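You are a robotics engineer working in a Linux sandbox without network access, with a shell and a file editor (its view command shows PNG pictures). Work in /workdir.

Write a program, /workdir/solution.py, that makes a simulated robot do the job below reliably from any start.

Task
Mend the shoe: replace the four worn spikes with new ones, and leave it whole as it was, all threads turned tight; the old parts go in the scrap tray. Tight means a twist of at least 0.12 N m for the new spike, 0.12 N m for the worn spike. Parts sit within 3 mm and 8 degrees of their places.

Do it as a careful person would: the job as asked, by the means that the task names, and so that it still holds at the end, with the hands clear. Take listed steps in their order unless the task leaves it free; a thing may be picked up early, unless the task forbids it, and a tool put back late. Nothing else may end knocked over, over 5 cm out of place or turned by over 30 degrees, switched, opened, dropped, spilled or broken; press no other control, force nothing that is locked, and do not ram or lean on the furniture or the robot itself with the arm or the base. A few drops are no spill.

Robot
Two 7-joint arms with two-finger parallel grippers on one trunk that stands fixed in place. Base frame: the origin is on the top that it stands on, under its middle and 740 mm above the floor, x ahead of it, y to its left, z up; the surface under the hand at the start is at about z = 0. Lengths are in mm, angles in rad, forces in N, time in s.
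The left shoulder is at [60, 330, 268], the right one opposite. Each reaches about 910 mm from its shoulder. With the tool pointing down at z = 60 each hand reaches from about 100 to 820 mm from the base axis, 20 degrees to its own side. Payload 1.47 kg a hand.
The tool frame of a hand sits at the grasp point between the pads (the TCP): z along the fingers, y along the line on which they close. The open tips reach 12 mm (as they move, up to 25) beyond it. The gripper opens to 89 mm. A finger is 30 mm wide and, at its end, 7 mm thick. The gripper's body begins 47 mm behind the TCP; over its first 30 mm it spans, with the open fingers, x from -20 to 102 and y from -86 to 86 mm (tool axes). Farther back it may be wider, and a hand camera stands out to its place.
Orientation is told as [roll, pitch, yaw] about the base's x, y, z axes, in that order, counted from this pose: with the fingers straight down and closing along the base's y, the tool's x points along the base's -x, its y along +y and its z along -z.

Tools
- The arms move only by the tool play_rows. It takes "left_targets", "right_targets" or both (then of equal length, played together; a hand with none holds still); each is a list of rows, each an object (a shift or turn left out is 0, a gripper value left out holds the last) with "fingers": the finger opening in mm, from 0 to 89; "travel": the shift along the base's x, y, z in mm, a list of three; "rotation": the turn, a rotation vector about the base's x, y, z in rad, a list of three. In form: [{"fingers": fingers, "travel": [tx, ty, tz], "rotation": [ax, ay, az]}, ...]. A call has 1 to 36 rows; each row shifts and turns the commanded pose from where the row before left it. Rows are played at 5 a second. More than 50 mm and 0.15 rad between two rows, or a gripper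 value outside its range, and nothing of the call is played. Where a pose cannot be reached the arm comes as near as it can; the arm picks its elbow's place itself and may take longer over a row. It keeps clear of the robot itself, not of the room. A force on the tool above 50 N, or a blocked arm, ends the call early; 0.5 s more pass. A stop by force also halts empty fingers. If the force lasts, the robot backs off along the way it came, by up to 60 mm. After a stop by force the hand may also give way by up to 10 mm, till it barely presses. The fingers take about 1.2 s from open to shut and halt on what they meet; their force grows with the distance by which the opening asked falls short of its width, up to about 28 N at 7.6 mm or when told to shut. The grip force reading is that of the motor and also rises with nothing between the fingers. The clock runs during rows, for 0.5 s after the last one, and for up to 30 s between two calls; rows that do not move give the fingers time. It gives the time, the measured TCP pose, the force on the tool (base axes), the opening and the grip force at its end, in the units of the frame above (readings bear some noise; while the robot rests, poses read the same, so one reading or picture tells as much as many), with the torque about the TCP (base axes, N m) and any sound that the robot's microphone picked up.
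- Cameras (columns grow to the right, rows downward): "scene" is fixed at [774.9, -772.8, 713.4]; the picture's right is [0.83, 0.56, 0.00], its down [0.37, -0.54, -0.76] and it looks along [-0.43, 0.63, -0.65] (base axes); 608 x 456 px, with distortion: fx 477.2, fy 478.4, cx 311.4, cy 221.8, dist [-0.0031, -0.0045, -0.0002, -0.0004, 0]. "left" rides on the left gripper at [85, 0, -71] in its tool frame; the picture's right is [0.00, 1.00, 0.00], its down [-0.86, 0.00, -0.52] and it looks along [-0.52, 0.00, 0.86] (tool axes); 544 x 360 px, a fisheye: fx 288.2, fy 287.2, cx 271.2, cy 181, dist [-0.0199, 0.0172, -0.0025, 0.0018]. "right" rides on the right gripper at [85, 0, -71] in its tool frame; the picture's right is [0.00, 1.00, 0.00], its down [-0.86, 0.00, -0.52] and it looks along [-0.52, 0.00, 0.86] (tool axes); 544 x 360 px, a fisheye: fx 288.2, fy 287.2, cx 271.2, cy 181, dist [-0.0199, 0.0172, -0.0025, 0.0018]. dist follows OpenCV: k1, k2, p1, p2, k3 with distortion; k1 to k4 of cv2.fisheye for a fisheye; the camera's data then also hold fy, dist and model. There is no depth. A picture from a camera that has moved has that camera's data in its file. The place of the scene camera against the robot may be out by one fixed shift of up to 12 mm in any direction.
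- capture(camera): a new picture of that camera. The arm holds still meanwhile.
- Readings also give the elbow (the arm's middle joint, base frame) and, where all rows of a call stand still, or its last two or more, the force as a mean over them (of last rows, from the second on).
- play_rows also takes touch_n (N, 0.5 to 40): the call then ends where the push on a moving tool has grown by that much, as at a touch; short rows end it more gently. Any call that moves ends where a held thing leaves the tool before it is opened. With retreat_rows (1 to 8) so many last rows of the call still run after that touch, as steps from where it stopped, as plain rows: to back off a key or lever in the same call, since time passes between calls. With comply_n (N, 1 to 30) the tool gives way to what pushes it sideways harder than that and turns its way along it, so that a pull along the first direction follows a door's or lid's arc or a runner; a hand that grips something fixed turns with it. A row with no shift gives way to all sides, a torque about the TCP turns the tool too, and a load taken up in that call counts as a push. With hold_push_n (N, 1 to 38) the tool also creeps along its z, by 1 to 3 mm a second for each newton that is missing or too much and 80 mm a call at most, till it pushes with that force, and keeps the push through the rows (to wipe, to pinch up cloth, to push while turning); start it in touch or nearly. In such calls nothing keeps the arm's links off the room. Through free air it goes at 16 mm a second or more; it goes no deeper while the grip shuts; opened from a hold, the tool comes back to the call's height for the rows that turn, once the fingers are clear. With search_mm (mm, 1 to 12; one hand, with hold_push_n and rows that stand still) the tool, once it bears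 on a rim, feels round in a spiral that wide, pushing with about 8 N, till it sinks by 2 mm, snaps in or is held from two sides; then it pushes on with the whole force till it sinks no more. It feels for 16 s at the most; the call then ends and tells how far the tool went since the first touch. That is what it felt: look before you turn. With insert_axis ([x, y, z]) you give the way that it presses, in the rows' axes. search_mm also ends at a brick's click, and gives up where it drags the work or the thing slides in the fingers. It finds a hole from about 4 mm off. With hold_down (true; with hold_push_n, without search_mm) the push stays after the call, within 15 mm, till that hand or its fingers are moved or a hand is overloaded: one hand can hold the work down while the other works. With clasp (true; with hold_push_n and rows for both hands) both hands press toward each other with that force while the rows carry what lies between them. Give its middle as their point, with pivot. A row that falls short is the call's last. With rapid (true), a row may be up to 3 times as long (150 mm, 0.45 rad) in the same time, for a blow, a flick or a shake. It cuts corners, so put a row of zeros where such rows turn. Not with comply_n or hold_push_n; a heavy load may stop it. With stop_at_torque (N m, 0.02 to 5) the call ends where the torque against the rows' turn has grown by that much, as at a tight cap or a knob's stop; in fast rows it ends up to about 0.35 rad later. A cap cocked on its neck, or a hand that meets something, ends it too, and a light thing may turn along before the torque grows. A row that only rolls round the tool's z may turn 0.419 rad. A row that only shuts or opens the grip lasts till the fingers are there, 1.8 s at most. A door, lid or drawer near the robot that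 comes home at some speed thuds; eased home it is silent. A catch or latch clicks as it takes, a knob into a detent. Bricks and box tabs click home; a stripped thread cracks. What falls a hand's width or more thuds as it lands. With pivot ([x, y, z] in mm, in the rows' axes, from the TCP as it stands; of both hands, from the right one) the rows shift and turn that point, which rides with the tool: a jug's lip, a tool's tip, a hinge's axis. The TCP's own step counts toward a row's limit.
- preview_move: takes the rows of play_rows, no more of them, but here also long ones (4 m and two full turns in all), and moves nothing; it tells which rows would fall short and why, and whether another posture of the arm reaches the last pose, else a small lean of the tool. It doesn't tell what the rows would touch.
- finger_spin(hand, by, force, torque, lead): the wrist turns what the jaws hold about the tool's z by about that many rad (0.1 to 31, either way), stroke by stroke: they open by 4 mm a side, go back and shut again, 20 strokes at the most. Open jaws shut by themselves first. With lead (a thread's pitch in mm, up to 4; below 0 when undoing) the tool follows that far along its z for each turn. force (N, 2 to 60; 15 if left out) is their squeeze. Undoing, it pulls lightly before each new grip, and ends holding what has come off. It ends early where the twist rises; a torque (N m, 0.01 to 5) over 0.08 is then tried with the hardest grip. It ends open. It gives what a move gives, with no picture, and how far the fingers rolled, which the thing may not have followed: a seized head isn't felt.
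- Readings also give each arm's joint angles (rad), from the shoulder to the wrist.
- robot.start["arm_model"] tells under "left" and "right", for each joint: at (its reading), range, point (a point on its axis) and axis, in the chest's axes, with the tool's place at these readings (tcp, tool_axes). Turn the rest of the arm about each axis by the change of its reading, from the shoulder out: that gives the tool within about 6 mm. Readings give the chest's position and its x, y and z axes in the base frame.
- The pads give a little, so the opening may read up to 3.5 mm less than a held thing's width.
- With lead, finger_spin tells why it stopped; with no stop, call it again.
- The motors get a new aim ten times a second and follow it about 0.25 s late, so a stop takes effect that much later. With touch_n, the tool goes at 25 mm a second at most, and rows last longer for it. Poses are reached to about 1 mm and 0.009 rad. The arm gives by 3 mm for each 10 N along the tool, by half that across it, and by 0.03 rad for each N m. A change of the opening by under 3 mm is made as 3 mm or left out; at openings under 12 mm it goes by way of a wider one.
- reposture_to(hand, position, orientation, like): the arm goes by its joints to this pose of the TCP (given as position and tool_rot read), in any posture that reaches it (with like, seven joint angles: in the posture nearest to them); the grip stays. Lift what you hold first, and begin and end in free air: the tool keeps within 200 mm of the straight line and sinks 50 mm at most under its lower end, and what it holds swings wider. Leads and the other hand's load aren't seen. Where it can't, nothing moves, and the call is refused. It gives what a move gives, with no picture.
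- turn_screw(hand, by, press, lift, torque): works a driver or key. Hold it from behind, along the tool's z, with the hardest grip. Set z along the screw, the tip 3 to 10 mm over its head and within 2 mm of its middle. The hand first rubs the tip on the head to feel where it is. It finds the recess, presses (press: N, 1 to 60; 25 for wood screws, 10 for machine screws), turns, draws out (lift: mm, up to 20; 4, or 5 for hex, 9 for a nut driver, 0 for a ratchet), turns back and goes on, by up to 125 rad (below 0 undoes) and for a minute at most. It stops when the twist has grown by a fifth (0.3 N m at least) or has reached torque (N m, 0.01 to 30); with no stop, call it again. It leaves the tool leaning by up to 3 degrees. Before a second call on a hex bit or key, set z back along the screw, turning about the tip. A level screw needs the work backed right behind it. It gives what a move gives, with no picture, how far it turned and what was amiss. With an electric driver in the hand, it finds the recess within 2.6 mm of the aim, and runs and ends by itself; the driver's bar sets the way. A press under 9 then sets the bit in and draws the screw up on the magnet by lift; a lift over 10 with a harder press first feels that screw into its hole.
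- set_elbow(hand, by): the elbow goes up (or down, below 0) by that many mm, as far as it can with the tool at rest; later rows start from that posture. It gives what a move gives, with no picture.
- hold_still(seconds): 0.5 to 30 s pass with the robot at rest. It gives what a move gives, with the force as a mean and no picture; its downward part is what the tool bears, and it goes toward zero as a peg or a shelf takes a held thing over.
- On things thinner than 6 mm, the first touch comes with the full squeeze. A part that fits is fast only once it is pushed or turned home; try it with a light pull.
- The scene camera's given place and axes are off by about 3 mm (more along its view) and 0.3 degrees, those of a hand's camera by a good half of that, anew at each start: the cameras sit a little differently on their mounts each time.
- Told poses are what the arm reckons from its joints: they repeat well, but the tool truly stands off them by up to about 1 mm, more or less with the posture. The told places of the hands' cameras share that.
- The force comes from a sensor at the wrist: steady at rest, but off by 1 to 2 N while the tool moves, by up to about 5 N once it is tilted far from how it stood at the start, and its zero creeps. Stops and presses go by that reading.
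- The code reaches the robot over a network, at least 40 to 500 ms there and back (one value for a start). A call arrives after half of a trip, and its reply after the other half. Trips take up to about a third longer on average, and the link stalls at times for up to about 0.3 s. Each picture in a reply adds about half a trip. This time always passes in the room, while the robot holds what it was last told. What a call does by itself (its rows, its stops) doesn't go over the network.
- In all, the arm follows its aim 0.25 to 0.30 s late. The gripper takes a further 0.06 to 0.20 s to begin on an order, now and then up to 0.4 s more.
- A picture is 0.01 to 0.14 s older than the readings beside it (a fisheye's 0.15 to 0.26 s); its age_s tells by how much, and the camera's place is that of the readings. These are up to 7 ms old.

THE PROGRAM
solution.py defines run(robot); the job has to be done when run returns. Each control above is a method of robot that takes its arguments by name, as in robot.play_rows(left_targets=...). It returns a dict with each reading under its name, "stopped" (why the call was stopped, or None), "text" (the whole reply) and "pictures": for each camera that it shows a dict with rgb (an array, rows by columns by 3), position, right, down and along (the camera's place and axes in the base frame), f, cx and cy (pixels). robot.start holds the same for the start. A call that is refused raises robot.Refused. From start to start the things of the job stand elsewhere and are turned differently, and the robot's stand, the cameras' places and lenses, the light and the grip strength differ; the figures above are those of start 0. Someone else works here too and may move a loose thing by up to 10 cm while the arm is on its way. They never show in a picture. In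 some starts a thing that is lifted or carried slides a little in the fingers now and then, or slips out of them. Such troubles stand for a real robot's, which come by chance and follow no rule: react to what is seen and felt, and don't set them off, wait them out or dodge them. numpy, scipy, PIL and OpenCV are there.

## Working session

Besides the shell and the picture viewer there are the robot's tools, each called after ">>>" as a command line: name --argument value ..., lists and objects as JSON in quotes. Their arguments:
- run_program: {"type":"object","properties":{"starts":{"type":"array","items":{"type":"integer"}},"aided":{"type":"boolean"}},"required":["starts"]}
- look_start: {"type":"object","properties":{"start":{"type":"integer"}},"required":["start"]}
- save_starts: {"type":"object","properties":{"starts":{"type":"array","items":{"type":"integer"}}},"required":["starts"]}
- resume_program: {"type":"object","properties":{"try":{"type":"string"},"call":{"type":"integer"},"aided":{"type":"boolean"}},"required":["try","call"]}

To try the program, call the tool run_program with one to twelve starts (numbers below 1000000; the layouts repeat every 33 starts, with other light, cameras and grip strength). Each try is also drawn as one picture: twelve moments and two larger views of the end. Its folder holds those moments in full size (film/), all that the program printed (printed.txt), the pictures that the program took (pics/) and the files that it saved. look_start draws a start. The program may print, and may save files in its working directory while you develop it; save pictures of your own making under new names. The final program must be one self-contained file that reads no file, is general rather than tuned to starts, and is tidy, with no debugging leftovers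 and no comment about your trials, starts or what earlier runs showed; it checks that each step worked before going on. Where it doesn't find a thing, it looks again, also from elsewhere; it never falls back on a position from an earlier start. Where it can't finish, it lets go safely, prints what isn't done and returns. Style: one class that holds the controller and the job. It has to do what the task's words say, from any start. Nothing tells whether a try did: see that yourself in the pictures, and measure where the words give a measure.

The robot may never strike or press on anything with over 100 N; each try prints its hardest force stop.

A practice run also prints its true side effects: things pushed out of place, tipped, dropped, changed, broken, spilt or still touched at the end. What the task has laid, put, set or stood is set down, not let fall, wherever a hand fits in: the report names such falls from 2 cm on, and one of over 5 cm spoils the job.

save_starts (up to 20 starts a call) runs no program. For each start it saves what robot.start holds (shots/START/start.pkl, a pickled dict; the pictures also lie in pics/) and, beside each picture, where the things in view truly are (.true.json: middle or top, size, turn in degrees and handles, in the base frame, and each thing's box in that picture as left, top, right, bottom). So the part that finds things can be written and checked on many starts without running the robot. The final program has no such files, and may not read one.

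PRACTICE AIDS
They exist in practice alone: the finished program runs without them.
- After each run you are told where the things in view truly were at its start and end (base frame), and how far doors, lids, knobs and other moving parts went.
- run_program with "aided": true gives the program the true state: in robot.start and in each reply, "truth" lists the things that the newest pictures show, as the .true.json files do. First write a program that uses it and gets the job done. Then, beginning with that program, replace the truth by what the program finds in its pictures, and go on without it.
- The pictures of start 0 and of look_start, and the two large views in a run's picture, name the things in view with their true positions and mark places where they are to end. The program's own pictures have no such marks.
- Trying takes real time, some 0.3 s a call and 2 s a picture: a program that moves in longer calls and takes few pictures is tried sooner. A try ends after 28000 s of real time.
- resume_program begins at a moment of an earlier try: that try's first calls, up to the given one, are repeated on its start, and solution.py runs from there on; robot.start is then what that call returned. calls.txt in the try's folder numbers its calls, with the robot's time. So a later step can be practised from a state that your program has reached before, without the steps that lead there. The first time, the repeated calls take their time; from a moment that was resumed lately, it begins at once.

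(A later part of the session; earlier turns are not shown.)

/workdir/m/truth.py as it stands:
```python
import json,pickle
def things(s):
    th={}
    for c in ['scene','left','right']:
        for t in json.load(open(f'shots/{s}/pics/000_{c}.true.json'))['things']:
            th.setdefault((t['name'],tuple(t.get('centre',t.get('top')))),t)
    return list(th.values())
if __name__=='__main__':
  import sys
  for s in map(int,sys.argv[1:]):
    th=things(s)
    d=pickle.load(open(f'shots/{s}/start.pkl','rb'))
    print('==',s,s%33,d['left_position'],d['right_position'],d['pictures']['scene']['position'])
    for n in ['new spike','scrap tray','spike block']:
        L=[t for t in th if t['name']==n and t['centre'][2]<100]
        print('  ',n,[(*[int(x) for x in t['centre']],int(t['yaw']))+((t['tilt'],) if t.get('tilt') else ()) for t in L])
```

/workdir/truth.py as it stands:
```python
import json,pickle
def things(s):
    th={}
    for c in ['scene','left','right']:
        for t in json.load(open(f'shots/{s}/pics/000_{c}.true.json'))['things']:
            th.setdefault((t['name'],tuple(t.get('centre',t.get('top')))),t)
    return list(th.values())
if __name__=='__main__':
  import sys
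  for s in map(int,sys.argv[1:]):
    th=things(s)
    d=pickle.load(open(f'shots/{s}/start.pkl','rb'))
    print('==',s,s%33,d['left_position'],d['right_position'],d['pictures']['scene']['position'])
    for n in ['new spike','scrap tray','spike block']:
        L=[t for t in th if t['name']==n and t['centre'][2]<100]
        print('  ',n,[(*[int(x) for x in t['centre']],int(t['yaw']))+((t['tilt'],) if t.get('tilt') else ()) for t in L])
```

```bash
cd /workdir && cat src/e_job.py; cat src/dev.py; cat edit.py; cat build.sh
```

```text
    # ------------------------------------------------------------------------------------------ handling

    def fetch(self, kind, hands):
        """Find a loose spike and pick it up."""
        self.search(lambda: self.loose[kind], f"a loose {kind} spike")
        here = self.tool()[:3, 3] if self.last_place is None else self.last_place
        misses = lambda point: sum(distance(point, place) < 30 for place in self.missed)
        near = min(self.loose[kind], key=lambda point: 400 * misses(point) + 600 * (self.floors(point)[0] == TRAY_FLOOR)
                   + 10 * point[2] + distance(point, here))
        self.missed.append(near)
        views = [self.look_at(near, hands={hand: price / 2 for hand, price in hands.items()})]
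        spike = self.locate(kind, near, views)
        while len(views) < 3 and (spike.misfit > 0.13 or len(views) < 2 and tilt(spike.pose) > 0.2):
            views.append(self.look_at(spike.pose[:3, 3], unlike=views))
            spike = self.locate(kind, spike.pose[:3, 3], views)
        for _ in range(3):
            if spike.misfit > 0.35:
                self.forget(kind, spike.pose[:3, 3])
                raise RuntimeError("what lies there doesn't look like a spike")
            self.target = spike.pose[:3, 3]
            plans = self.plan(grips(kind, spike.pose, spike.floor), hands)
            if not plans or misses(near) % 3 == 0:
                return self.drag_out(kind, spike)
            plan = self.go(plans)
            self.move(backed(plan.pose, HOVER))
            views = views[-2:] + [self.look()]
            before, spike = spike.pose, self.locate(kind, spike.pose[:3, 3], views)
            grip = shifted(plan.pose, spike.pose[:3, 3] - before[:3, 3])
            agreed = distance(spike.pose[:3, 3], before[:3, 3]) < 6 and distance(spike.pose[:3, 2], before[:3, 2]) < 0.3
            if agreed and spike.misfit < 0.35 and self.hand_spare(grip[None])[0] > -8:
                self.pick_up(kind, spike.pose, grip)
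                self.missed.pop()
                return
            self.withdraw()
        raise RuntimeError("the views of the spike don't agree")

    def forget(self, kind, place):
        self.loose[kind] = [point for point in self.loose[kind] if distance(point, place) > 10]

    def pick_up(self, kind, spike, grip):
        self.move(backed(grip, 20), exact=True)
        if self.feel_toward(grip, 1.5, 5) and distance(self.tool()[:3, 3], grip[:3, 3]) > 1.5:
            raise RuntimeError("a finger met something beside the spike")
        self.shut()
        inside = np.linalg.inv(self.tool()) @ spike
        inside[1, 3] = 0
        self.held, self.last_place = Record(kind=kind, inside=inside), None
        self.forget(kind, spike[:3, 3])
        self.withdraw()
        if kind == "new":
            self.look_in_hand()

    def drag_ways(self, spike):
        """Shifts by which a spike can slide into a more open place, with their prices."""
        centre, solids = spike.pose[:3, 3], self.solids()
        solids = solids[solids[:, 7] > spike.floor + 1]
        ways = []
        for length, angle in product((35, 55), np.arange(16) * np.pi / 8):
            track = np.linspace(centre, centre + length * np.array([np.cos(angle), np.sin(angle), 0]), 10)
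            clear = np.min([outline_distance(track, solid) for solid in solids if solid[6] < spike.floor + 15], axis=0)
            room = min(outline_distance(track[-1], solid) - min(solid[7] - spike.floor, 140) / 3 for solid in solids)
            if (clear.min() > min(clear[0], SPIKE_RADIUS) - 1 and self.on_bench(track[-1], 40)
                    and spike.floor in self.floors(track[-1])):
                ways.append((track[-1] - centre, -min(room, 50) / 8))
        return sorted(ways, key=lambda way: way[1])[:10]

    def drag_out(self, kind, spike):
        """Where the open fingers have no room: press the shut ones on a spike and draw it into the open."""
        centre, options = spike.pose[:3, 3], []
        presses = pressing_poses(centre + 2.5 * UP)
        self.model_fingers(0)
        presses = [press for press, spare in zip(presses, self.hand_spare(np.array([press.pose for press in presses])))
                   if spare >= 0]
        for way, price in self.drag_ways(spike) if presses else ():
            spare = np.min([self.hand_spare(np.array([shifted(press.pose, share * way) for press in presses]))
                            for share in (0.3, 0.6, 1)], axis=0)
            options += [Record(pose=press.pose, way=way, price=press.price + price + crowding(room))
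                        for press, room in zip(presses, spare) if room >= 0]
        plans = self.plan(options, self.free_hands())
        self.model_fingers(OPEN)
        plan = self.go(plans)
        self.play([{"fingers": 0}])
        self.model_fingers(0)
        try:
            self.move(backed(plan.pose, 25), exact=True)
            if not self.feel_toward(backed(plan.pose, -4), 8):
                raise RuntimeError("the fingers found no spike to drag")
            self.play([{"travel": [0, 0, -1.5]}])
            self.move(shifted(self.tool(), plan.option.way), step=3, touch_n=15)
            self.forget(kind, centre)
            self.last_place = centre + plan.option.way
            self.loose[kind].append(self.last_place)
            self.move(backed(self.tool(), 20))
        finally:
            self.withdraw()
            self.release()

    def plan_put_down(self, spots, floor):
        """Plans to set the held spike down at one of the spots, each a point with its price."""
        options = []
        for price, pitch, height in put_downs(self.held.kind, self.held.inside)[:6]:
            for yaw in np.arange(12) * np.pi / 6:
                tool = tool_pose((0, 0, floor + height), yaw, pitch)
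                ahead = (tool @ self.held.inside)[:3, 3]
                options += [Record(pose=shifted(tool, (spot - ahead) * (1, 1, 0)), price=price + extra) for spot, extra in spots]
        return self.plan(options, {self.hand: 0})

    def put_down(self, pose):
        """Lower the held spike till it touches, let go, and draw back."""
        self.move(shifted(pose, 14 * UP))
        if not self.feel_toward(shifted(pose, -18 * UP), 21):
            raise RuntimeError("the spike met no floor")
        if self.tool()[2, 3] > pose[2, 3] + 9:
            raise RuntimeError("something is in the way of the spike")
        self.last_place = (self.tool() @ self.held.inside)[:3, 3]
        if self.held.kind == "new":
            self.loose["new"].append(self.last_place)
        self.release()
        self.move(backed(self.tool(), 20))
        self.withdraw()

    def set_aside(self, takers=HANDS):
        """Set the held spike on an open part of the bench, as upright as can be, to be gripped anew."""
        spots = carry(self.shoe, [(x, y, 0) for x in range(-500, 450, 35) for y in range(-300, 400, 35)])
        far = lambda solids: np.min([outline_distance(spots, solid) for solid in solids], axis=0)
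        tall = np.concatenate([placed([*SHOE, *KEEP_OUT], self.shoe), STAND,
                               [(*arm.shoulder[:2], 0, 0, 0, 90, 0, 0) for arm in self.arms.values()]])
        room = np.min([far(tall) - 100, 2 * (far(self.solids()) - 50), -far(placed(BENCH, self.shoe)) - 90], axis=0)
        stretch = lambda hand: np.abs(distance(spots[:, :2], self.arms[hand].shoulder[:2]) - 420)
        stretch = np.maximum(stretch(self.hand), np.min([stretch(hand) for hand in takers], axis=0))
        prices = crowding(room / 4) + (stretch / 170) ** 2 + distance(spots, self.tool()[:3, 3]) / 400
        best = [index for index in np.argsort(prices) if room[index] > 0][:10]
        self.put_down(self.go(self.plan_put_down([(spots[index], prices[index]) for index in best], 0)).pose)

    def scrap(self):
        """Lay the held worn spike in the tray."""
        for _ in range(4):
            self.search(lambda: self.boxes["tray"] is not None, "the scrap tray")
            tray = self.boxes["tray"]
            spots = [np.array([x, y, 0]) for x in range(-54, 55, 18) for y in range(-32, 33, 16)]
            nearest = lambda spot: min([distance(spot[:2], other[:2]) for other in self.scrapped], default=99)
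            spots = [(carry(tray, spot), max(0, 45 - nearest(spot)) / 4) for spot in spots]
            plans = self.plan_put_down(spots, TRAY_FLOOR)
            if not plans:
                self.set_aside([hand for hand in HANDS if hand != self.hand])
                raise RuntimeError("this hand can't get into the tray")
            plan = self.go(plans)
            self.look()
            now = self.boxes["tray"]
            if now is not None and distance(now[:3, 3], tray[:3, 3]) < 12 and self.hand_spare(plan.pose[None])[0] > -4:
                self.put_down(plan.pose)
                strays = self.strays()
                self.look()
                if self.strays() == strays and TRAY_FLOOR in self.floors(self.last_place):
                    self.scrapped.append(carry(np.linalg.inv(self.boxes["tray"]), self.last_place))
                return
        raise RuntimeError("the tray doesn't stay where it was seen")

    # ------------------------------------------------------------------------------------------ screwing

    def plan_at_socket(self, socket, direction, hands):
        """Plans to turn a spike in a socket: direction 1 undoes, -1 does up. Short strokes are the last resort."""
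        place = self.socket_at(socket, SEATED + TIP - 0.5)
        options = [Record(pose=tool_pose(place, yaw), price=0) for yaw in np.arange(24) * np.pi / 12]
        return self.plan(options, hands, direction * STROKE) or self.plan(options, hands, direction * STROKE / 2)

    def over_socket(self, socket, plan, height):
        """The plan's pose, brought over the socket as it was last seen."""
        return shifted(plan.pose, self.socket_at(socket, height) - plan.pose[:3, 3])

    def roll_back(self, pose):
        """Turn the tool back to where a stroke begins."""
        angle = wrapped(heading(pose) - heading(self.tool()))
        if abs(angle) > 0.1:
            self.twist(angle, 0.3)

    def straddle(self, socket, plan):
        """Lower the open fingers round a spike till they touch the sole; returns the pose in which to grip it."""
        self.move(self.over_socket(socket, plan, SOLE + TIP + 12), exact=True)
        touched = self.feel_toward(self.over_socket(socket, plan, SOLE + TIP - 7), 7.5)
        height = self.tool()[2, 3]
        if not touched or height > SOLE + TIP + 2.5:
            raise RuntimeError("the fingers didn't come down on the sole")
        return self.over_socket(socket, plan, height + 3.5)

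    def grip_at(self, home):
        self.roll_back(home)
        if distance(self.tool()[:3, 3], home[:3, 3]) > 1:
            self.move(home, exact=True)
        self.shut()

    def leave_socket(self, plan):
        """Lift the tool clear, and draw it back turned as it came."""
        self.move(shifted(self.tool(), 12 * UP))
        self.roll_back(plan.pose)
        self.withdraw()

    def lifts_off(self):
        """Pull lightly; tells whether the gripped spike came along. If not, the pull is eased again."""
        height = self.tool()[2, 3]
        self.play([{"travel": [0, 0, 1.3]}] * 3)
        if self.tool()[2, 3] - height > 2.2 and self.readings[self.hand + "_grip_width"] > 17:
            return True
        self.play([{"travel": [0, 0, -3.9]}, {"fingers": OPEN}])
        return False

    def unscrew(self, socket, kind):
        plan = self.go(self.plan_at_socket(socket, 1, dict.fromkeys(self.able[socket], 0)))
        self.look()
        home = self.straddle(socket, plan)
        for _ in range(int(7 * np.pi / plan.sweep)):
            self.grip_at(home)
            self.twist(plan.sweep, 0.2)
            if self.lifts_off():
                self.state[socket] = "empty"
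                self.held = Record(kind=kind, inside=pose_at((0, 0, TIP - BITE - 1), (np.pi, 0, 0)))
                return self.leave_socket(plan)
        raise RuntimeError("the spike doesn't come out")

    def insert(self, socket):
        """Start the held new spike in its thread, or set it down for a better grip."""
        if self.hand not in self.able[socket] or not upright_in(self.held.inside):
            return self.set_aside(self.able[socket])
        plan = self.go(self.plan_at_socket(socket, -1, {self.hand: 0}))
        for _ in range(3):
            self.move(self.over_socket(socket, plan, SOLE + self.held.inside[2, 3] + STEM_END + 14))
            self.look_in_hand()
            if not upright_in(self.held.inside):
                break
            if self.start_thread(socket, plan):
                self.state[socket], self.turned[socket] = "started", -plan.sweep
                return self.tighten(socket, plan)
            self.move(shifted(self.tool(), 10 * UP))
            self.roll_back(plan.pose)
        self.withdraw()
        self.set_aside(self.able[socket])
        raise RuntimeError("the new spike didn't start in its thread")

    def start_thread(self, socket, plan):
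        """Feel the stem into the socket and turn it under a light push; lets go if it then holds against a pull."""
        stem = carry(plan.pose @ self.held.inside, -STEM_END * UP)
        mouth = shifted(plan.pose, self.socket_at(socket, SOLE) - stem)
        self.move(shifted(mouth, 8 * UP), exact=True)
        if not self.feel_toward(shifted(mouth, -8 * UP), 11):
            return False
        self.play([{}] * 2, hold_push_n=8, search_mm=5)
        pivot = (self.socket_at(socket) - self.tool()[:3, 3]) * (1, 1, 0)
        self.play([{"travel": [0, 0, -1.5]}])
        self.twist(plan.sweep, 0.14, pivot=(pivot * (np.linalg.norm(pivot) > 1.5)).tolist())
        self.play([{"travel": [0, 0, 1.0]}])
        return not self.lifts_off()

    def tighten(self, socket, plan=None):
        """Screw a started spike home: briskly till it is snug, then with a new grip slowly up to the full twist."""
        if plan is None:
            plan = self.go(self.plan_at_socket(socket, -1, dict.fromkeys(self.able[socket], 0)))
            self.look()
        else:
            self.move(shifted(self.tool(), 5 * UP))
            self.roll_back(plan.pose)
        home, snug, tight = self.straddle(socket, plan), False, False
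        while not tight and self.turned[socket] < 7 * np.pi:
            self.grip_at(home)
            begun = heading(self.tool())
            if snug:
                tight, snug = self.twist(-0.9, 0.03, stop_at_torque=TIGHT), False
            else:
                snug = self.twist(plan.sweep, 0.14, stop_at_torque=SNUG)
            self.turned[socket] += wrapped(begun - heading(self.tool()))
            self.release()
        self.state[socket] = "tight" if tight and self.turned[socket] > LEAST_TURN else "amiss"
        self.leave_socket(plan)
        if self.state[socket] == "amiss":
            raise RuntimeError("the new spike jams early" if tight else "the new spike turns and doesn't get tight")

    # ------------------------------------------------------------------------------------------- the job

    def find_shoe(self):
        """Place the shoe by the pattern of its spikes; if it is hidden, turn the hands' cameras round."""
        views = [read_picture(camera, picture, np.eye(4)) for camera, picture in self.robot.start["pictures"].items()]
        for self.hand in HANDS * 4:
            score, shoe = max((match_sole(view) for view in views), key=lambda match: match[0])
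            if score > 5.5:
                self.shoe = shoe
                for view in views:
                    self.study(view)
                return
            arm = self.arms[self.hand]
            self.play([{"rotation": [0, 0, -np.copysign(0.2, arm.axes[6, 2] * arm.at[6])]}] * 5)
            views = [self.capture(self.hand), self.capture("scene")]
        raise RuntimeError("the shoe is nowhere to be seen")

    def inspect_sole(self, hands, least):
        """Look at the sole from several sides, till a spike has been seen in each socket that should hold one."""
        self.seen, views = {}, []
        filled = [socket for socket in range(len(SOCKETS)) if self.state.get(socket) != "empty"]
        while len(views) < 6:
            unseen = [socket for socket in filled if socket not in self.seen]
            if len(views) >= least and not unseen:
                break
            middle = np.mean([self.socket_at(socket) for socket in unseen or filled], axis=0)
            views.append(self.look_at(middle, unlike=views, ranges=(230, 280), hands=hands))

    def prepare(self):
        if self.shoe is None:
            self.find_shoe()
        for self.hand in HANDS:
            self.release()
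            self.park()
        for socket in range(len(SOCKETS)):
            self.able[socket] = [hand for hand in HANDS
                                 if self.plan_at_socket(socket, 1, {hand: 0}) and self.plan_at_socket(socket, -1, {hand: 0})]
        lead = max(HANDS, key=lambda hand: (sum(hand in hands for hands in self.able.values()),
                                            -abs(distance(self.socket_at(3)[:2], self.arms[hand].shoulder[:2]) - 430)))
        self.inspect_sole({lead: 0}, 3)
        if len(self.seen) < len(SOCKETS):
            raise RuntimeError("some of the shoe's spikes can't be made out")
        self.state = {socket: "worn" if kind == "worn" else "sound" for socket, kind in sorted(self.seen.items())}
        self.worn = [socket for socket, state in self.state.items() if state == "worn"]

    def strays(self):
        """How many worn spikes are out of the shoe, and neither in the hand nor known to be in the tray."""
        out = sum(self.state[socket] != "worn" for socket in self.worn)
        return max(0, out - len(self.scrapped) - bool(self.held and self.held.kind == "worn"))

    def recover_stray(self):
        self.search(lambda: self.loose["worn"] or not self.strays(), "a worn spike")
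        if self.strays():
            self.fetch("worn", self.free_hands())

    def steps(self):
        """What can be done now, most urgent first: (name, action, how often it may be tried)."""
        sockets = lambda wanted: [socket for socket, state in self.state.items() if state == wanted]
        if not self.state:
            yield "getting ready", self.prepare, 3
        elif self.held and self.held.kind == "worn":
            yield f"laying worn spike {len(self.scrapped) + 1} in the tray", self.scrap, 8
        elif self.held:
            for socket in sockets("empty"):
                yield f"starting a new spike in socket {socket + 1}", partial(self.insert, socket), 14
        else:
            for socket in sockets("started"):
                yield f"tightening the spike in socket {socket + 1}", partial(self.tighten, socket), 4
            for socket in sockets("amiss"):
                yield f"taking the new spike out of socket {socket + 1}", partial(self.unscrew, socket, "new"), 3
            if self.strays():
                yield f"finding worn spike {len(self.scrapped) + 1}", self.recover_stray, 6
            for socket in sockets("empty"):
                hands = {hand: 2.5 * (hand not in self.able[socket]) for hand in HANDS}
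                yield f"fetching a new spike for socket {socket + 1}", partial(self.fetch, "new", hands), 16
            for socket in sockets("worn"):
                yield f"unscrewing the worn spike in socket {socket + 1}", partial(self.unscrew, socket, "worn"), 4
        if self.held:
            yield "setting the spike down", self.set_aside, 6

    def attempt(self, name, action):
        print(f"{name.capitalize()}.")
        self.variety = min(0.05 + 0.6 * self.failures[name] + 0.2 * max(0, self.tries[name] - 3), 2)
        self.tries[name] += 1
        try:
            action()
        except (RuntimeError, self.robot.Refused) as trouble:
            print(f"  That failed: {trouble}.")
            self.failures[name] += 1
            self.back_off()
        self.target = None

    def back_off(self):
        """After a failure: let go of what is fast, draw back, and see how things stand."""
        for _ in range(2 if self.shoe is not None else 0):
            try:
                if not self.held:
                    self.release()
                self.withdraw()
                self.look("scene")
                self.look()
                return
            except (RuntimeError, self.robot.Refused) as trouble:
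                print(f"  While backing off: {trouble}.")

    def finish(self):
        if self.held:
            self.set_aside()
        self.inspect_sole(self.free_hands(), 1)
        self.park()

    def report(self):
        left = [f"socket {socket + 1} is {state}" for socket, state in self.state.items() if state not in ("tight", "sound")]
        left += [f"no new spike is seen in socket {socket + 1}" for socket, state in self.state.items()
                 if state == "tight" and self.seen.get(socket) != "new"]
        left += [f"{self.strays()} worn spike(s) not seen in the tray"] if self.strays() else []
        left += [] if self.state else ["the shoe was not inspected"]
        print("Not done: " + "; ".join(left) + "." if left else
              f"Done: {len(self.worn)} spikes replaced and tight, the worn ones are in the tray.")

    def work(self):
        while step := next((step for step in self.steps() if self.tries[step[0]] < step[2]), None):
            self.attempt(*step[:2])
        if self.state:
            self.attempt("checking the sole", self.finish)
        self.report()


def run(robot):
    Cobbler(robot).work()


# ---- development wrapper ----
import pickle, traceback, inspect
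np.set_printoptions(precision=2, suppress=True, linewidth=200)
LOG = open("log.txt", "w")
def log(*a): print(*a, file=LOG, flush=True)

class Tap:
    def __init__(s, robot):
        s.robot, s.start, s.Refused, s.n, s.pics = robot, robot.start, robot.Refused, 0, 0
        s.f = open("replies.pkl", "wb"); pickle.dump(dict(robot.start), s.f); s.truth = robot.start.get("truth"); s.time = 0
    def __getattr__(s, name):
        def call(**kw):
            s.n += 1
            who = ">".join([f.function for f in inspect.stack(0)[1:6] if f.function not in ("play", "attempt", "work", "wrapped_")][::-1][-3:])
            try:
                o = getattr(s.robot, name)(**kw)
            except s.Refused as e:
                log(s.n, who, name, "REFUSED", e); pickle.dump(("refused", str(e), kw), s.f); s.f.flush(); raise
            pickle.dump((name, kw, dict(o)), s.f); s.f.flush()
            if name == "capture":
                s.truth = o.get("truth"); log(s.n, who, "capture", kw["camera"]); return o
            h = kw.get("hand") or ("left" if "left_targets" in kw else "right")
            rows = kw.get(h + "_targets")
            what = "" if rows is None else "%dx%s" % (len(rows), {k: np.round(v, 2).tolist() for k, v in rows[0].items() if np.any(np.abs(v) > 0.004) or k == "fingers"})
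            extra = [l for l in o["text"].split("\n") if l and not l.startswith(("left_", "right_", "chest", "time", "right joints", "left joints", "truth"))]
            s.time = o["time"]
            log(s.n, who, h[0], what, {k: v for k, v in kw.items() if k not in ("hand", "position", "orientation", "like", h + "_targets")} or "",
                "t", o["time"], "p", o[h + "_position"], "r", o[h + "_tool_rot"], "F", o[h + "_force"], "Tz", o[h + "_torque"][2], "w", o[h + "_grip_width"],
                ("q %s" % o[h + "_joint angles"]) if rows is None else "", [e[:160] for e in extra] or "")
            return o
        return call

def near_truth(c, name, p):
    T = [t for t in (c.robot.truth or []) if t["name"] == name] if not isinstance(c.robot.truth, dict) else [t for t in c.robot.truth["things"] if t["name"] == name]
    if not T: return ""
    t = min(T, key=lambda t: distance(t["centre"], p))
    return "truth %s tilt %s err %s" % (t["centre"], t.get("tilt"), np.array(p) - t["centre"])

def after(name, fn):
    old = getattr(Cobbler, name)
    def wrapped_(c, *a, **k):
        r = old(c, *a, **k); fn(c, r, *a); return r
    setattr(Cobbler, name, wrapped_)

after("study", lambda c, r, v: log("   shoe", c.shoe[:2, 3], "%.2f" % np.degrees(heading(c.shoe)), "".join((c.seen.get(k) or "-")[0] for k in range(8)), len(c.sightings),
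      "tray", None if c.boxes["tray"] is None else (c.boxes["tray"][:2, 3], round(np.degrees(heading(c.boxes["tray"])))), "block", None if c.boxes["block"] is None else c.boxes["block"][:2, 3],
      "new", [p.round().tolist() for p in c.loose["new"]], "worn", [p.round().tolist() for p in c.loose["worn"]], "scr", len(c.scrapped)))
after("locate", lambda c, r, kind, near, views: log("   locate", len(views), r.pose[:3, 3], "tilt %.0f misfit %.3f floor %s" % (np.degrees(tilt(r.pose)), r.misfit, r.floor), near_truth(c, kind + " spike", r.pose[:3, 3])))
after("look_in_hand", lambda c, r: log("   inside", c.held.inside[:3, 3], "axis", c.held.inside[:3, 2], near_truth(c, "new spike", (c.tool() @ c.held.inside)[:3, 3])))
_attempt = Cobbler.attempt
def attempt(c, name, action):
    log("==", name); n = c.failures[name]; _attempt(c, name, action)
    if c.failures[name] > n: log("== FAILED")
Cobbler.attempt = attempt
_print = print
def print(*a, **k):
    if k: return _print(*a, **k)
    _print(*a, file=LOG, flush=True)
    if not str(a[0]).endswith(tuple("%d." % i for i in range(9)) + ("tray.", "ready.", "sole.")) or str(a[0]).startswith(("Done", "Not", " ")): _print(*a)

def run(robot):
    tap = Tap(robot)
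    try:
        Cobbler(tap).work()
    except Exception:
        traceback.print_exc(); log(traceback.format_exc())
    _print("sim time", tap.time, "calls", tap.n, "cpu %.0f" % time.process_time())
import re
def sub(f,a,b,n=1):
    f='src/'+f+'.py'; s=open(f).read(); assert s.count(a)>=1,(f,a); open(f,'w').write(s.replace(a,b) if n==0 else s.replace(a,b,n))
def method(f,name,new):
    f='src/'+f+'.py'; s=open(f).read(); m=re.search(r'    def %s\(self.*?\n(?=\n    def |\n    # ---|\n\ndef |\Z)'%name,s,re.S); assert m,name
    open(f,'w').write(s[:m.start()]+new.strip('\n')+'\n'+s[m.end():])
A,B,C,D,E='a_geometry','b_vision','c_class','d_looking','e_job'
cd /workdir; cat src/a_geometry.py src/b_vision.py src/c_class.py src/d_looking.py src/e_job.py > main.py
if [ "$1" = dev ]; then cat main.py src/dev.py > solution.py; else cp main.py solution.py; fi
```

```bash
cd /workdir && ls; ls runs runs/015 runs/015/* | head -100; cat t20.py; cat t23.py; cat lg.sh; cat t28.py
```

```text
D.pkl
base.py
build.sh
cam.py
e1.py
e2.py
e3.py
e4.py
e5.py
e6.py
e7.py
e8.py
ed1.py
ed2.py
ed3.py
ed4.py
edit.py
kin.py
lg.sh
m
main.py
mock.py
mock1.txt
mock2.txt
mockall.sh
o1.txt
overlay.py
pics
replay.py
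runs
shape.py
sheet.py
shots
solution.py
src
src_014
start0
t1.py
t10.py
t11.py
t12.py
t13.py
t14.py
t15.py
t16.py
t17.py
t18.py
t19.py
t2.py
t20.py
t21.py
t22.py
t23.py
t24.py
t25.py
t26.py
t27.py
t28.py
t29.py
t3.py
t4.py
t5.py
t6.py
t7.py
t8.py
t9.py
truth.py
v
runs:
004_start0
005_start0
006_start0
007_start0
008_start0
009_start0
010_start0
011_start0
012_start0
013_start0
014_start0
014_start1
014_start20
014_start22
015_start13
015_start22
015_start25
015_start26
015_start7
import sys,time
from mock import *
for n in map(int,sys.argv[1:]):
    m=Mock(n); c=Cobbler(m); c.shoe=m.shoe; c.boxes=dict(m.box); c.readings=m.reply()
    c.loose['new']=[x.pose[:3,3] for x in m.spikes if x.socket is None]
    for c.hand in HANDS:
        c.release()
        try: c.park()
        except Exception as e: print('park',e)
    print('layout',n,'shoe',m.shoe[:2,3],np.degrees(heading(m.shoe)).round(),'tray',m.box['tray'][:2,3],'block',m.box['block'][:2,3],'shoulders',[c.arms[h].shoulder for h in HANDS])
    for x in m.spikes:
        if x.socket is not None: continue
        c.target=x.pose[:3,3]; f=m.floor(x.pose[:3,3])
        G=grips('new',x.pose,f); sp=c.hand_spare(np.array([g.pose for g in G]))
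        res=[]
        for h in HANDS:
            P=c.plan(G,{h:0}); res.append('%s %d %s'%(h,len(P),'' if not P else '%.1f'%P[0].price))
        print('  ',x.pose[:3,3],'shoeframe',carry(np.linalg.inv(m.shoe),x.pose[:3,3])[:2],'tilt %.0f'%np.degrees(tilt(x.pose)),'hand ok %d/%d best %.1f'%((sp>=0).sum(),len(sp),sp.max()),res)
from mock import *
ims=[]
for n in (7,13,22,26,25,31):
    m=Mock(n); c=m.c; c.readings=m.reply(); im=np.full((520,520,3),255,np.uint8); S=1.15
    inv=np.linalg.inv(m.shoe)
    g=np.stack(np.meshgrid(np.arange(520),np.arange(520)),-1); P=carry(m.shoe,np.dstack([(g[...,0]-260)/S+40,-(g[...,1]-260)/S,0*g[...,0]]))
    for sol,col in ((placed(FOOT_PLATE,m.shoe),(80,80,80)),(c.box_solid('block'),(90,140,190)),(c.box_solid('tray'),(60,60,220)),(STAND,(150,100,100)),([(*a.shoulder[:2],0,0,0,64,0,14) for a in m.arms.values()],(200,200,200))):
        for s in sol: im[outline_distance(P,s)<0]=col
    d=np.min([outline_distance(P,s) for s in placed(SHOE,m.shoe)],0); im[np.abs(d)<1]=0
    for x in m.spikes:
        if x.socket is None: im[distance(P[...,:2],x.pose[:2,3])<12.3]=(0,120,255)
    cv2.putText(im,str(n),(5,20),0,.7,(0,0,0),2); cv2.rectangle(im,(0,0),(519,519),(0,0,0)); ims.append(im)
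    print(n,[t for t in things(n) if t['name']=='spike block'][:1], [t for t in things(n) if t.get('tilt',0)>5])
cv2.imwrite('v/a.png',np.vstack([np.hstack(ims[:3]),np.hstack(ims[3:])]))
# lg.sh run from to : compact log
sed -n "$2,$3p" runs/$1/log.txt | grep -v -E "^(Fetching|Starting|Laying|Unscrewing|Getting|Tight)" | sed -E 's/shoe .* new \[/new [/; s/ worn \[\] scr [0-9]//; s/travel><genexpr>>swing/sw/; s/look>capture capture/LOOK/; s/; the commanded pose.*//; s/\.0([],])/\1/g; s/ Tz [-0-9.]+//; s/stopped in row ([0-9]+) .... ?t? hand.: /STOP \1 /; s/the force on the tool changed by as much as was asked/touch/; s/ r \[[^]]*\]//' | cut -c1-${4:-210}
import sys,pickle
from main import *
def load(d):
    f=open(d+'/replies.pkl','rb'); out=[]
    while True:
        try: out.append(pickle.load(f))
        except EOFError: return out
if __name__=='__main__':
    R=load('runs/'+sys.argv[1]); P=np.array(eval(sys.argv[2]),float); ims=[]; H=int(sys.argv[3])
    for k in map(int,sys.argv[4:]):
        (cam,p),=R[k][2]['pictures'].items(); v=read_picture(cam,p,np.eye(4)); u,w=project(v,P).astype(int)
        a=cv2.copyMakeBorder(p['rgb'][...,::-1],300,300,300,300,0)[w+300-H:w+300+H,u+300-H:u+300+H]; a=cv2.resize(a,(400,400),interpolation=cv2.INTER_CUBIC); a=np.clip(a*1.3,0,255).astype(np.uint8)
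        cv2.putText(a,str(k),(4,16),0,.6,(0,255,255),1); ims.append(a)
        T=R[k][2].get('truth') or []; T=T['things'] if isinstance(T,dict) else T
        print(k,[(t['centre'],t['yaw'],t['tilt']) for t in T if 'spike' in t['name'] and distance(t['centre'],P)<70])
    while len(ims)%3: ims.append(0*ims[0])
    cv2.imwrite('v/a.png',np.vstack([np.hstack(ims[i:i+3]) for i in range(0,len(ims),3)]))ls: cannot access 'runs/015': No such file or directory
ls: cannot access 'runs/015/*': No such file or directory
```

```bash
cd /workdir && cat mock.py
```

```text
"""Kinematic stand-in for the robot: logic and planner tests only."""
import sys,pickle,time,os,traceback,numpy as np,cv2
import main as M
from main import *
from cam import shoepose
from truth import things
np.set_printoptions(precision=2,suppress=True,linewidth=160)
M.time=Record(sleep=lambda s:None)
class Refused(Exception): pass
class Mock:
    Refused=Refused
    def __init__(s,n,slip=0,moves=0,seed=0):
        s.rng=np.random.default_rng(seed); s.slip=slip; s.moves=moves
        s.start=pickle.load(open(f'shots/{n}/start.pkl','rb')); th=things(n); o,a=shoepose(th)
        s.shoe=pose_at((*o,0),a*UP); s.arms={h:model_arm(s.start,h) for h in HANDS}
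        s.q={h:np.array(s.start[h+'_joint angles']) for h in HANDS}; s.w=dict.fromkeys(HANDS,88.8); s.t=0; s.calls=0; s.pics=0
        s.spikes=[]
        for t in th:
            if t['name'] in('new spike','worn spike'):
                c=np.array(t['centre'],float); k=t['name'].split()[0]
                P=pose_at(c,np.radians(t['yaw'])*UP)@pose_at(turn=(np.radians(t.get('tilt',0)),0,0))
                if c[2]>100:
                    i=int(np.argmin(distance(carry(s.shoe,np.c_[SOCKETS,np.zeros(8)])[:,:2],c[:2])))
                    P[:3,3]=carry(s.shoe,(*SOCKETS[i],SEATED)); s.spikes.append(Record(kind=k,pose=P,socket=i,turn=7.,held=None,orig=True))
                else:
                    P[2,3]-=lowest_point(k,P); s.spikes.append(Record(kind=k,pose=P,socket=None,turn=0,held=None,orig=False))
        g=lambda nm,d:next((pose_at(t['centre'],np.radians(t['yaw'])*UP) for t in th if t['name']==nm),s.shoe@pose_at(d))
        s.box={'tray':g('scrap tray',(-326,-4,15)),'block':g('spike block',(133,-3,8))}
        s.c=Cobbler(s); s.c.shoe=s.shoe; s.c.boxes=s.box; s.minspare=99; s.falls=[]
        s.start=dict(s.start); s.start['pictures']={c:s.render(c,p) for c,p in s.start['pictures'].items()}
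    def tool(s,h): return tool_poses(s.arms[h],s.q[h][None])[0]
    def reply(s,stopped=None,text=''):
        r={'stopped':stopped,'text':text,'time':s.t}; s.calls+=1
        for h in HANDS:
            T=s.tool(h); r[h+'_position']=T[:3,3].tolist(); r[h+'_tool_rot']=Rotation.from_matrix((T@FINGERS_DOWN)[:3,:3]).as_euler('xyz').tolist()
            r[h+'_joint angles']=s.q[h].tolist(); r[h+'_grip_width']=s.w[h]; r[h+'_force']=[0,0,0]; r[h+'_torque']=[0,0,0]
        return r
    def render(s,cam,p=None):
        p=dict(p or s.start['pictures'][cam])
        if cam!='scene':
            T=s.tool(cam); p['position']=carry(T,LENS); p['right']=T[:3,:3]@(0,1,0); p['down']=T[:3,:3]@unit(np.array([-.857,0,-.515])); p['along']=T[:3,:3]@unit(np.array([-.515,0,.857]))
        v=read_picture(cam,dict(p,rgb=np.full_like(p['rgb'],128)),np.eye(4)); o=v.pose[:3,3]; F=3
        im=np.full((v.size[1]*F,v.size[0]*F,3),128,np.uint8); items=[]
        def poly(pts,col,d):
            if ((pts-o)@v.pose[:3,2]).min()>5: items.append((d,pts,col))
        for k,B in s.box.items(): poly(carry(B,SHAPES[k].points),(170,50,45) if k=='tray' else (170,135,95),1e5)
        for x,y,_,_,_,r,b,t in placed(SHOE,s.shoe):
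            poly(np.array([(x+r*np.cos(a),y+r*np.sin(a),z) for a in np.arange(16)*np.pi/8 for z in(b,t)]),(50,50,52),9000)
        for sp in s.spikes:
            col=(230,105,50) if sp.kind=='new' else (140,116,85); sh=SHAPES[sp.kind]; pts=carry(sp.pose,sh.points)
            d=distance(sp.pose[:3,3],o)+(10000 if sp.pose[2,3]<100 and not sp.held else 0)
            for part in sh.parts: poly(pts[part],col,d)
            if (o-sp.pose[:3,3])@sp.pose[:3,2]<0: poly(pts[sh.stem],(150,150,150),d-.1)
        for b in np.concatenate([MAST]+[np.c_[ball_centres(s.arms[h],s.q[h][None])[0],s.arms[h].radius] for h in HANDS]):
            if distance(b[:3],o)>b[3]+25:
                w=unit(b[:3]-o); u=unit(np.cross(w,(.3,.5,.8))); n=np.cross(w,u)
                poly(np.array([b[:3]+.9*b[3]*(np.cos(a)*u+np.sin(a)*n) for a in np.arange(12)*np.pi/6]),(30,30,30) if b[3]<26 else (235,235,235),distance(b[:3],o)+(0 if b[2]>100 else 10000))
        for d,pts,col in sorted(items,key=lambda i:-i[0]):
            cv2.fillConvexPoly(im,cv2.convexHull(np.clip(((project(v,pts)+.5)*F-.5)*8,-1e6,1e6).astype(np.int32)),col,shift=3)
        p['rgb']=cv2.resize(im,v.size,interpolation=cv2.INTER_AREA); return p
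    def capture(s,camera):
        s.t+=.5; s.pics+=1; p=s.render(camera)
        if os.environ.get('PICS'): cv2.imwrite(f'v/m{s.pics:03d}.png',p['rgb'][...,::-1])
        return {'pictures':{camera:p}}
    def check(s,h):
        s.c.readings=s.reply(); s.calls-=1; s.c.hand=h; a=s.arms[h]; C=ball_centres(a,s.q[h][None])[0]; m=a.link>=2
        big=m&(a.radius>10)
        d=(np.minimum(np.minimum(solid_distance(C,s.c.solids()),C[:,2]),ball_distance(C,s.c.other_arm(h)))-a.radius)[big].min()
        if d<min(s.minspare,4):
            import inspect; k=(np.minimum(np.minimum(solid_distance(C,s.c.solids()),C[:,2]),ball_distance(C,s.c.other_arm(h)))-a.radius)[big].argmin()
            print('    [close] %.1f'%d,h,[f.function for f in inspect.stack(0)[2:7]],'L',a.link[big][k],'r',a.radius[big][k],C[big][k].round(),s.q[h])
        s.minspare=min(s.minspare,d)
    def inhand(s,h): return next((x for x in s.spikes if x.held and x.held[0]==h),None)
    def floor(s,p): return s.c.floors(p)[0]
    def drop(s,x,wild=False):
        x.held=None
        if x.socket is not None: return
        f=s.floor(x.pose[:3,3]); fall=lowest_point(x.kind,x.pose)-f
        if fall>8: s.falls.append(round(fall))
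        t=tilt(x.pose); z=x.pose[:3,2]; ax=unit(np.cross(UP,z)+1e-9)
        if wild: t=s.rng.uniform(0,np.pi); x.pose[:2,3]+=s.rng.normal(0,40,2); f=s.floor(x.pose[:3,3])
        new=0 if t<np.radians(22) else np.radians(51) if t<np.radians(75) else np.pi/2 if t<np.radians(115) else np.pi
        P=pose_at(turn=ax*(new-tilt(x.pose)))@x.pose; P[:3,3]=x.pose[:3,3]; P[2,3]+=f-lowest_point(x.kind,P); x.pose=P
    def carry_on(s,h):
        x=s.inhand(h)
        if x and x.socket is None:
            x.pose=s.tool(h)@x.held[1]
    def trouble(s,h):
        x=s.inhand(h)
        if x and x.socket is None and s.rng.random()<s.slip: s.w[h]=0; s.drop(x,True); print('   [slip]',x.kind,x.pose[:3,3],np.degrees(tilt(x.pose)))
        if s.moves and s.rng.random()<.05:
            s.moves-=1; x=s.rng.choice([x for x in s.spikes if x.socket is None and not x.held and x.kind=='new'] or [None])
            for _ in range(50):
                if x is None: break
                p=x.pose[:3,3]+np.append(s.rng.uniform(-70,70,2),0)
                if solid_distance(p[None],s.c.solids())[0]>30: x.pose[:3,3]=p; print('   [moved]',p); break
    def reposture_to(s,hand,position,orientation,like):
        a,b=s.q[hand].copy(),np.array(like)+s.rng.normal(0,.008,7)
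        b=reach(s.arms[hand],b[None],tool_poses(s.arms[hand],np.array([like])),4)[0][0]
        for q in np.linspace(a,b,12): s.q[hand]=q; s.check(hand)
        s.t+=1+np.abs(b-a).max()/.85; s.carry_on(hand); s.trouble(hand); return s.reply()
    def contact(s,h,T):
        x=s.inhand(h)
        tips=carry(T,[(a,b*(s.w[h]/2+3.5),TIP) for a in(-15,0,15) for b in(1,-1)])
        if solid_distance(tips,np.concatenate([placed([*SHOE,*FOOT_PLATE],s.shoe),s.c.box_solid("block"),s.c.box_solid("tray",TRAY_FLOOR)])).min()<-.2 or tips[:,2].min()<-.2: return True
        if x and x.socket is None:
            P=T@x.held[1]; return lowest_point(x.kind,P)<s.floor(P[:3,3])
        if s.w[h]<5:
            p=tips[tips[:,2]<tips[:,2].min()+.5].mean(0)
            for y in s.spikes:
                if y.socket is None and distance(y.pose[:2,3],p[:2])<9 and p[2]<y.pose[2,3]+3: s.drag=y; return True
        return False
    def play_rows(s,left_targets=None,right_targets=None,touch_n=None,stop_at_torque=None,hold_push_n=None,search_mm=None,pivot=None,**kw):
        h='left' if left_targets else 'right'; rows=left_targets or right_targets; s.t+=.8
        if len(rows)>36: raise Refused('too many rows')
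        if search_mm:
            x=s.inhand(h); s.t+=4; stem=carry(x.pose,-STEM_END*UP); S=carry(s.shoe,np.c_[SOCKETS,np.full(8,SOLE)]); i=np.argmin(distance(S,stem))
            if distance(S[i,:2],stem[:2])<4.5:
                s.q[h]=reach(s.arms[h],s.q[h][None],shifted(s.tool(h),S[i]-stem-1.7*UP)[None],3)[0][0]; s.carry_on(h); x.socket=int(i); x.turn=0
            return s.reply('it sank')
        for row in rows:
            d,r=np.array(row.get('travel',(0,0,0)),float),np.array(row.get('rotation',(0,0,0)),float); s.t+=.2
            if np.linalg.norm(d)>50 or np.linalg.norm(r)>(.419 if abs(r[2])>.99*np.linalg.norm(r) else .15): raise Refused('row too long')
            T=s.tool(h); G=pose_at(T[:3,3]+d,r)@shifted(T,-T[:3,3]); x=s.inhand(h)
            if x and x.socket is not None:
                x.turn-=r[2]
                if x.turn>6.7 and stop_at_torque and r[2]<0 and x.turn>6.55+2.4*stop_at_torque: x.turn=min(x.turn,7); return s.reply('torque')
                x.turn=min(x.turn,7)
                x.pose[:3,3]=carry(s.shoe,(*SOCKETS[x.socket],SEATED+(7-max(x.turn,0))*3/6.283))
                if d[2]>.9 and x.turn>.5: continue
                if d[2]>.9: x.socket=None; x.orig=False; x.held=(h,np.linalg.inv(T)@x.pose)
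            elif touch_n==15:
                s.drag.pose[:3,3]+=d*(1,1,0); s.drag.pose=pose_at((*s.drag.pose[:2,3],7))
            elif touch_n and s.contact(h,G):
                for k in range(1,11):
                    G=shifted(T,d*k/10)
                    if s.contact(h,G): break
                s.q[h]=reach(s.arms[h],s.q[h][None],G[None],3)[0][0]; s.carry_on(h); return s.reply('touch')
            q,ok=reach(s.arms[h],s.q[h][None],G[None],4)
            if not ok[0] or np.any(q<s.arms[h].limits[0]) or np.any(q>s.arms[h].limits[1]): return s.reply(None,'out of reach')
            s.q[h]=q[0]; s.carry_on(h); s.check(h)
            if 'fingers' in row:
                s.t+=.6; s.w[h]=row['fingers']
                if row['fingers']>26 and x: s.drop(x)
                elif row['fingers']<20:
                    for x in s.spikes:
                        I=np.linalg.inv(s.tool(h))@x.pose
                        if abs(I[0,3])<19 and abs(I[1,3])<6 and 5<I[2,3]<TIP+3: I[1,3]=0; x.held=(h,I); s.w[h]=24.4; break
        return s.reply()
    def verdict(s):
        ok=all(x.socket is not None and x.turn>6.8 if x.kind=='new' else x.socket is None and not x.held and s.floor(x.pose[:3,3])==TRAY_FLOOR for x in s.spikes)
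        return '%s sim %.0fs calls %d pics %d minclear %.1f falls %s'%('OK ' if ok else 'BAD',s.t,s.calls,s.pics,s.minspare,s.falls)
if __name__=='__main__':
    import io,contextlib
    for n in map(int,sys.argv[1:]):
        m=Mock(n,float(os.environ.get('SLIP',0)),int(os.environ.get('MOVES',0)),n+int(os.environ.get('SEED',0))); t=time.time(); buf=io.StringIO()
        with contextlib.redirect_stdout(sys.stdout if os.environ.get('V') else buf):
            try: run(m)
            except Exception: traceback.print_exc(file=sys.stdout)
        print(n,m.verdict(),'cpu %.0fs'%(time.time()-t),flush=True)
        for l in buf.getvalue().split('\n'):
            if l.startswith((' ','Not','Look','Trace')) or 'Error' in l: print('    ',l,flush=True)
```

```bash
cd /workdir && OMP_NUM_THREADS=1 python t23.py | cut -c1-400
```

```text
7 [{'name': 'spike block', 'centre': [146.0, -38.0, 8.0], 'size': [120.0, 110.0, 16.0], 'yaw': 130.0, 'tilt': 0, 'foot_top_z': [0.0, 16.0], 'box': [301, 179, 346, 222]}] [{'name': 'new spike', 'centre': [221.0, -63.0, 11.0], 'size': [25.0, 25.0, 14.0], 'yaw': -108.0, 'tilt': 51, 'foot_top_z': [-7.0, 29.0], 'box': [332, 215, 344, 227]}]
13 [{'name': 'spike block', 'centre': [314.0, 85.0, 8.0], 'size': [120.0, 110.0, 16.0], 'yaw': -88.0, 'tilt': 0, 'foot_top_z': [0.0, 16.0], 'box': [231, 177, 273, 222]}] []
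22 [] [{'name': 'new spike', 'centre': [272.0, -314.0, 11.0], 'size': [25.0, 25.0, 14.0], 'yaw': -50.0, 'tilt': 51, 'foot_top_z': [-5.0, 28.0], 'box': [346, 129, 358, 135]}]
26 [{'name': 'spike block', 'centre': [190.0, -305.0, 8.0], 'size': [120.0, 110.0, 16.0], 'yaw': -90.0, 'tilt': 0, 'foot_top_z': [0.0, 16.0], 'box': [226, 140, 274, 189]}] []
25 [] []
31 [{'name': 'spike block', 'centre': [244.0, -18.0, 8.0], 'size': [120.0, 110.0, 16.0], 'yaw': 113.0, 'tilt': 0, 'foot_top_z': [0.0, 16.0], 'box': [406, 307, 496, 368]}] []
```

View /workdir/v/a.png

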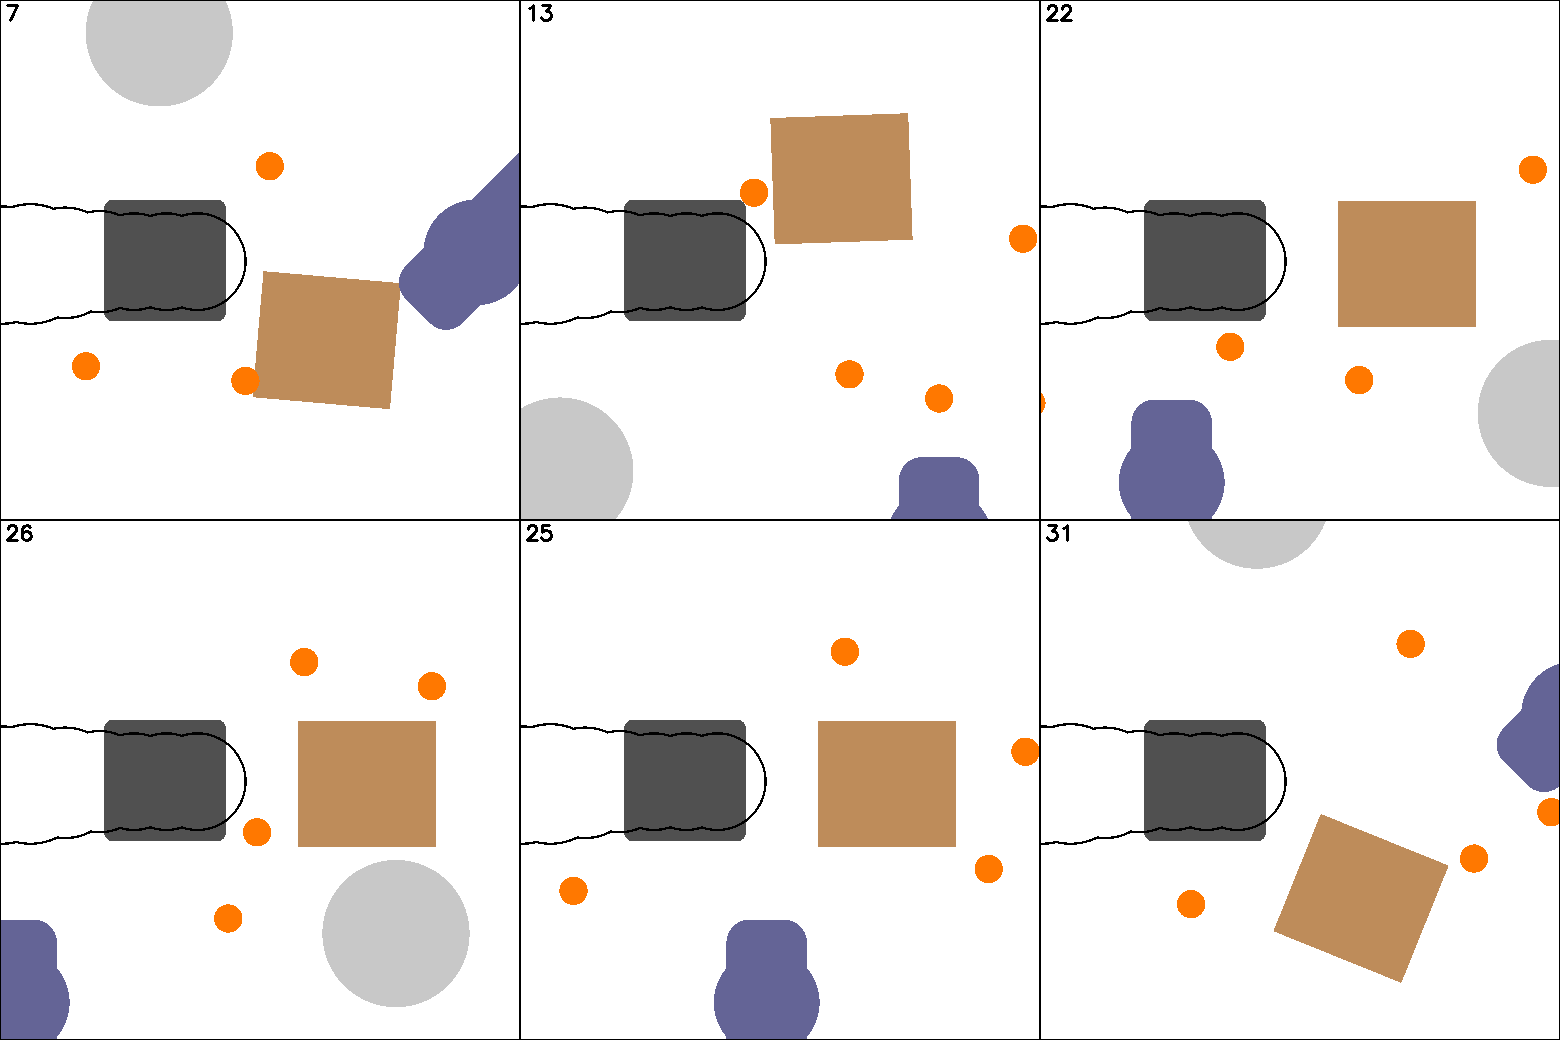

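```bash
cd /workdir && cat t22.py; cat t29.py; python t29.py runs/015_start22 runs/015_start26 runs/015_start13 runs/015_start7 runs/015_start25 2>&1 | cut -c1-330 | head -30
```

```text
import sys,pickle
from main import *
np.set_printoptions(precision=1,suppress=True,linewidth=200)
def load(d):
    f=open(d+'/replies.pkl','rb'); out=[]
    while True:
        try: out.append(pickle.load(f))
        except EOFError: return out
E=[]
for d in sys.argv[1:]:
    R=load(d); last=R[0]; arms={h:model_arm(R[0],h) for h in HANDS}
    for k,r in enumerate(R[1:],1):
        if r[0]=='capture': continue
        ref=r[0]=='refused'
        if ref and len(r)<3: continue
        kw=r[2] if ref else r[1]; h=kw.get('hand') or ('left' if 'left_targets' in kw else 'right'); o=HANDS[h=='left']; arm=arms[h]
        a=np.array(last[h+'_joint angles']); b=np.array(kw['like'] if ref else r[2][h+'_joint angles'])
        C=ball_centres(arm,np.linspace(a,b,12) if r[0]!='play_rows' else b[None]); m=arm.link>=2
        O=np.c_[ball_centres(arms[o],np.array([last[o+'_joint angles']]))[0],arms[o].radius]
        own=np.c_[C[0],arm.radius][arm.link==0]
        f=lambda x,m=m:(lambda y:(y.min(),arm.link[m][y.min(0).argmin()],arm.radius[m][y.min(0).argmin()]))((x-arm.radius)[:,m])
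        E.append((d[-9:]+' %d'%k,r[0],f(ball_distance(C,MAST)),f(solid_distance(C,STAND)),f(ball_distance(C,O)),f(ball_distance(C,own),arm.link>=5), 'reach' in (r[2]['text'] if not ref else '')))
        if not ref: last=r[2]
for kind in('reposture_to','play_rows','refused'):
    for i,nm in enumerate(('mast','stand','other','own')):
        s=sorted([e for e in E if e[1]==kind],key=lambda e:e[2+i][0])[:6]
        print(kind,nm,['%s: %.0f L%d r%d%s'%(e[0],*e[2+i],'!' if e[-1] else '') for e in s])
from t28 import *
import re
for d in sys.argv[1:]:
    for k,r in enumerate(load('runs/'+d)[1:],1):
        if r[0]=='play_rows' and ('reach' in r[2]['text'] or 'short' in r[2]['text']): print(d,k,[l[:330] for l in r[2]['text'].split('\n') if ('reach' in l or 'short' in l) and not l.startswith('truth')])
Traceback (most recent call last):
  File "/workdir/t29.py", line 4, in <module>
    for k,r in enumerate(load('runs/'+d)[1:],1):
                         ~~~~^^^^^^^^^^^
  File "/workdir/t28.py", line 4, in load
    f=open(d+'/replies.pkl','rb'); out=[]
FileNotFoundError: [Errno 2] No such file or directory: 'runs/runs/015_start22/replies.pkl'
```

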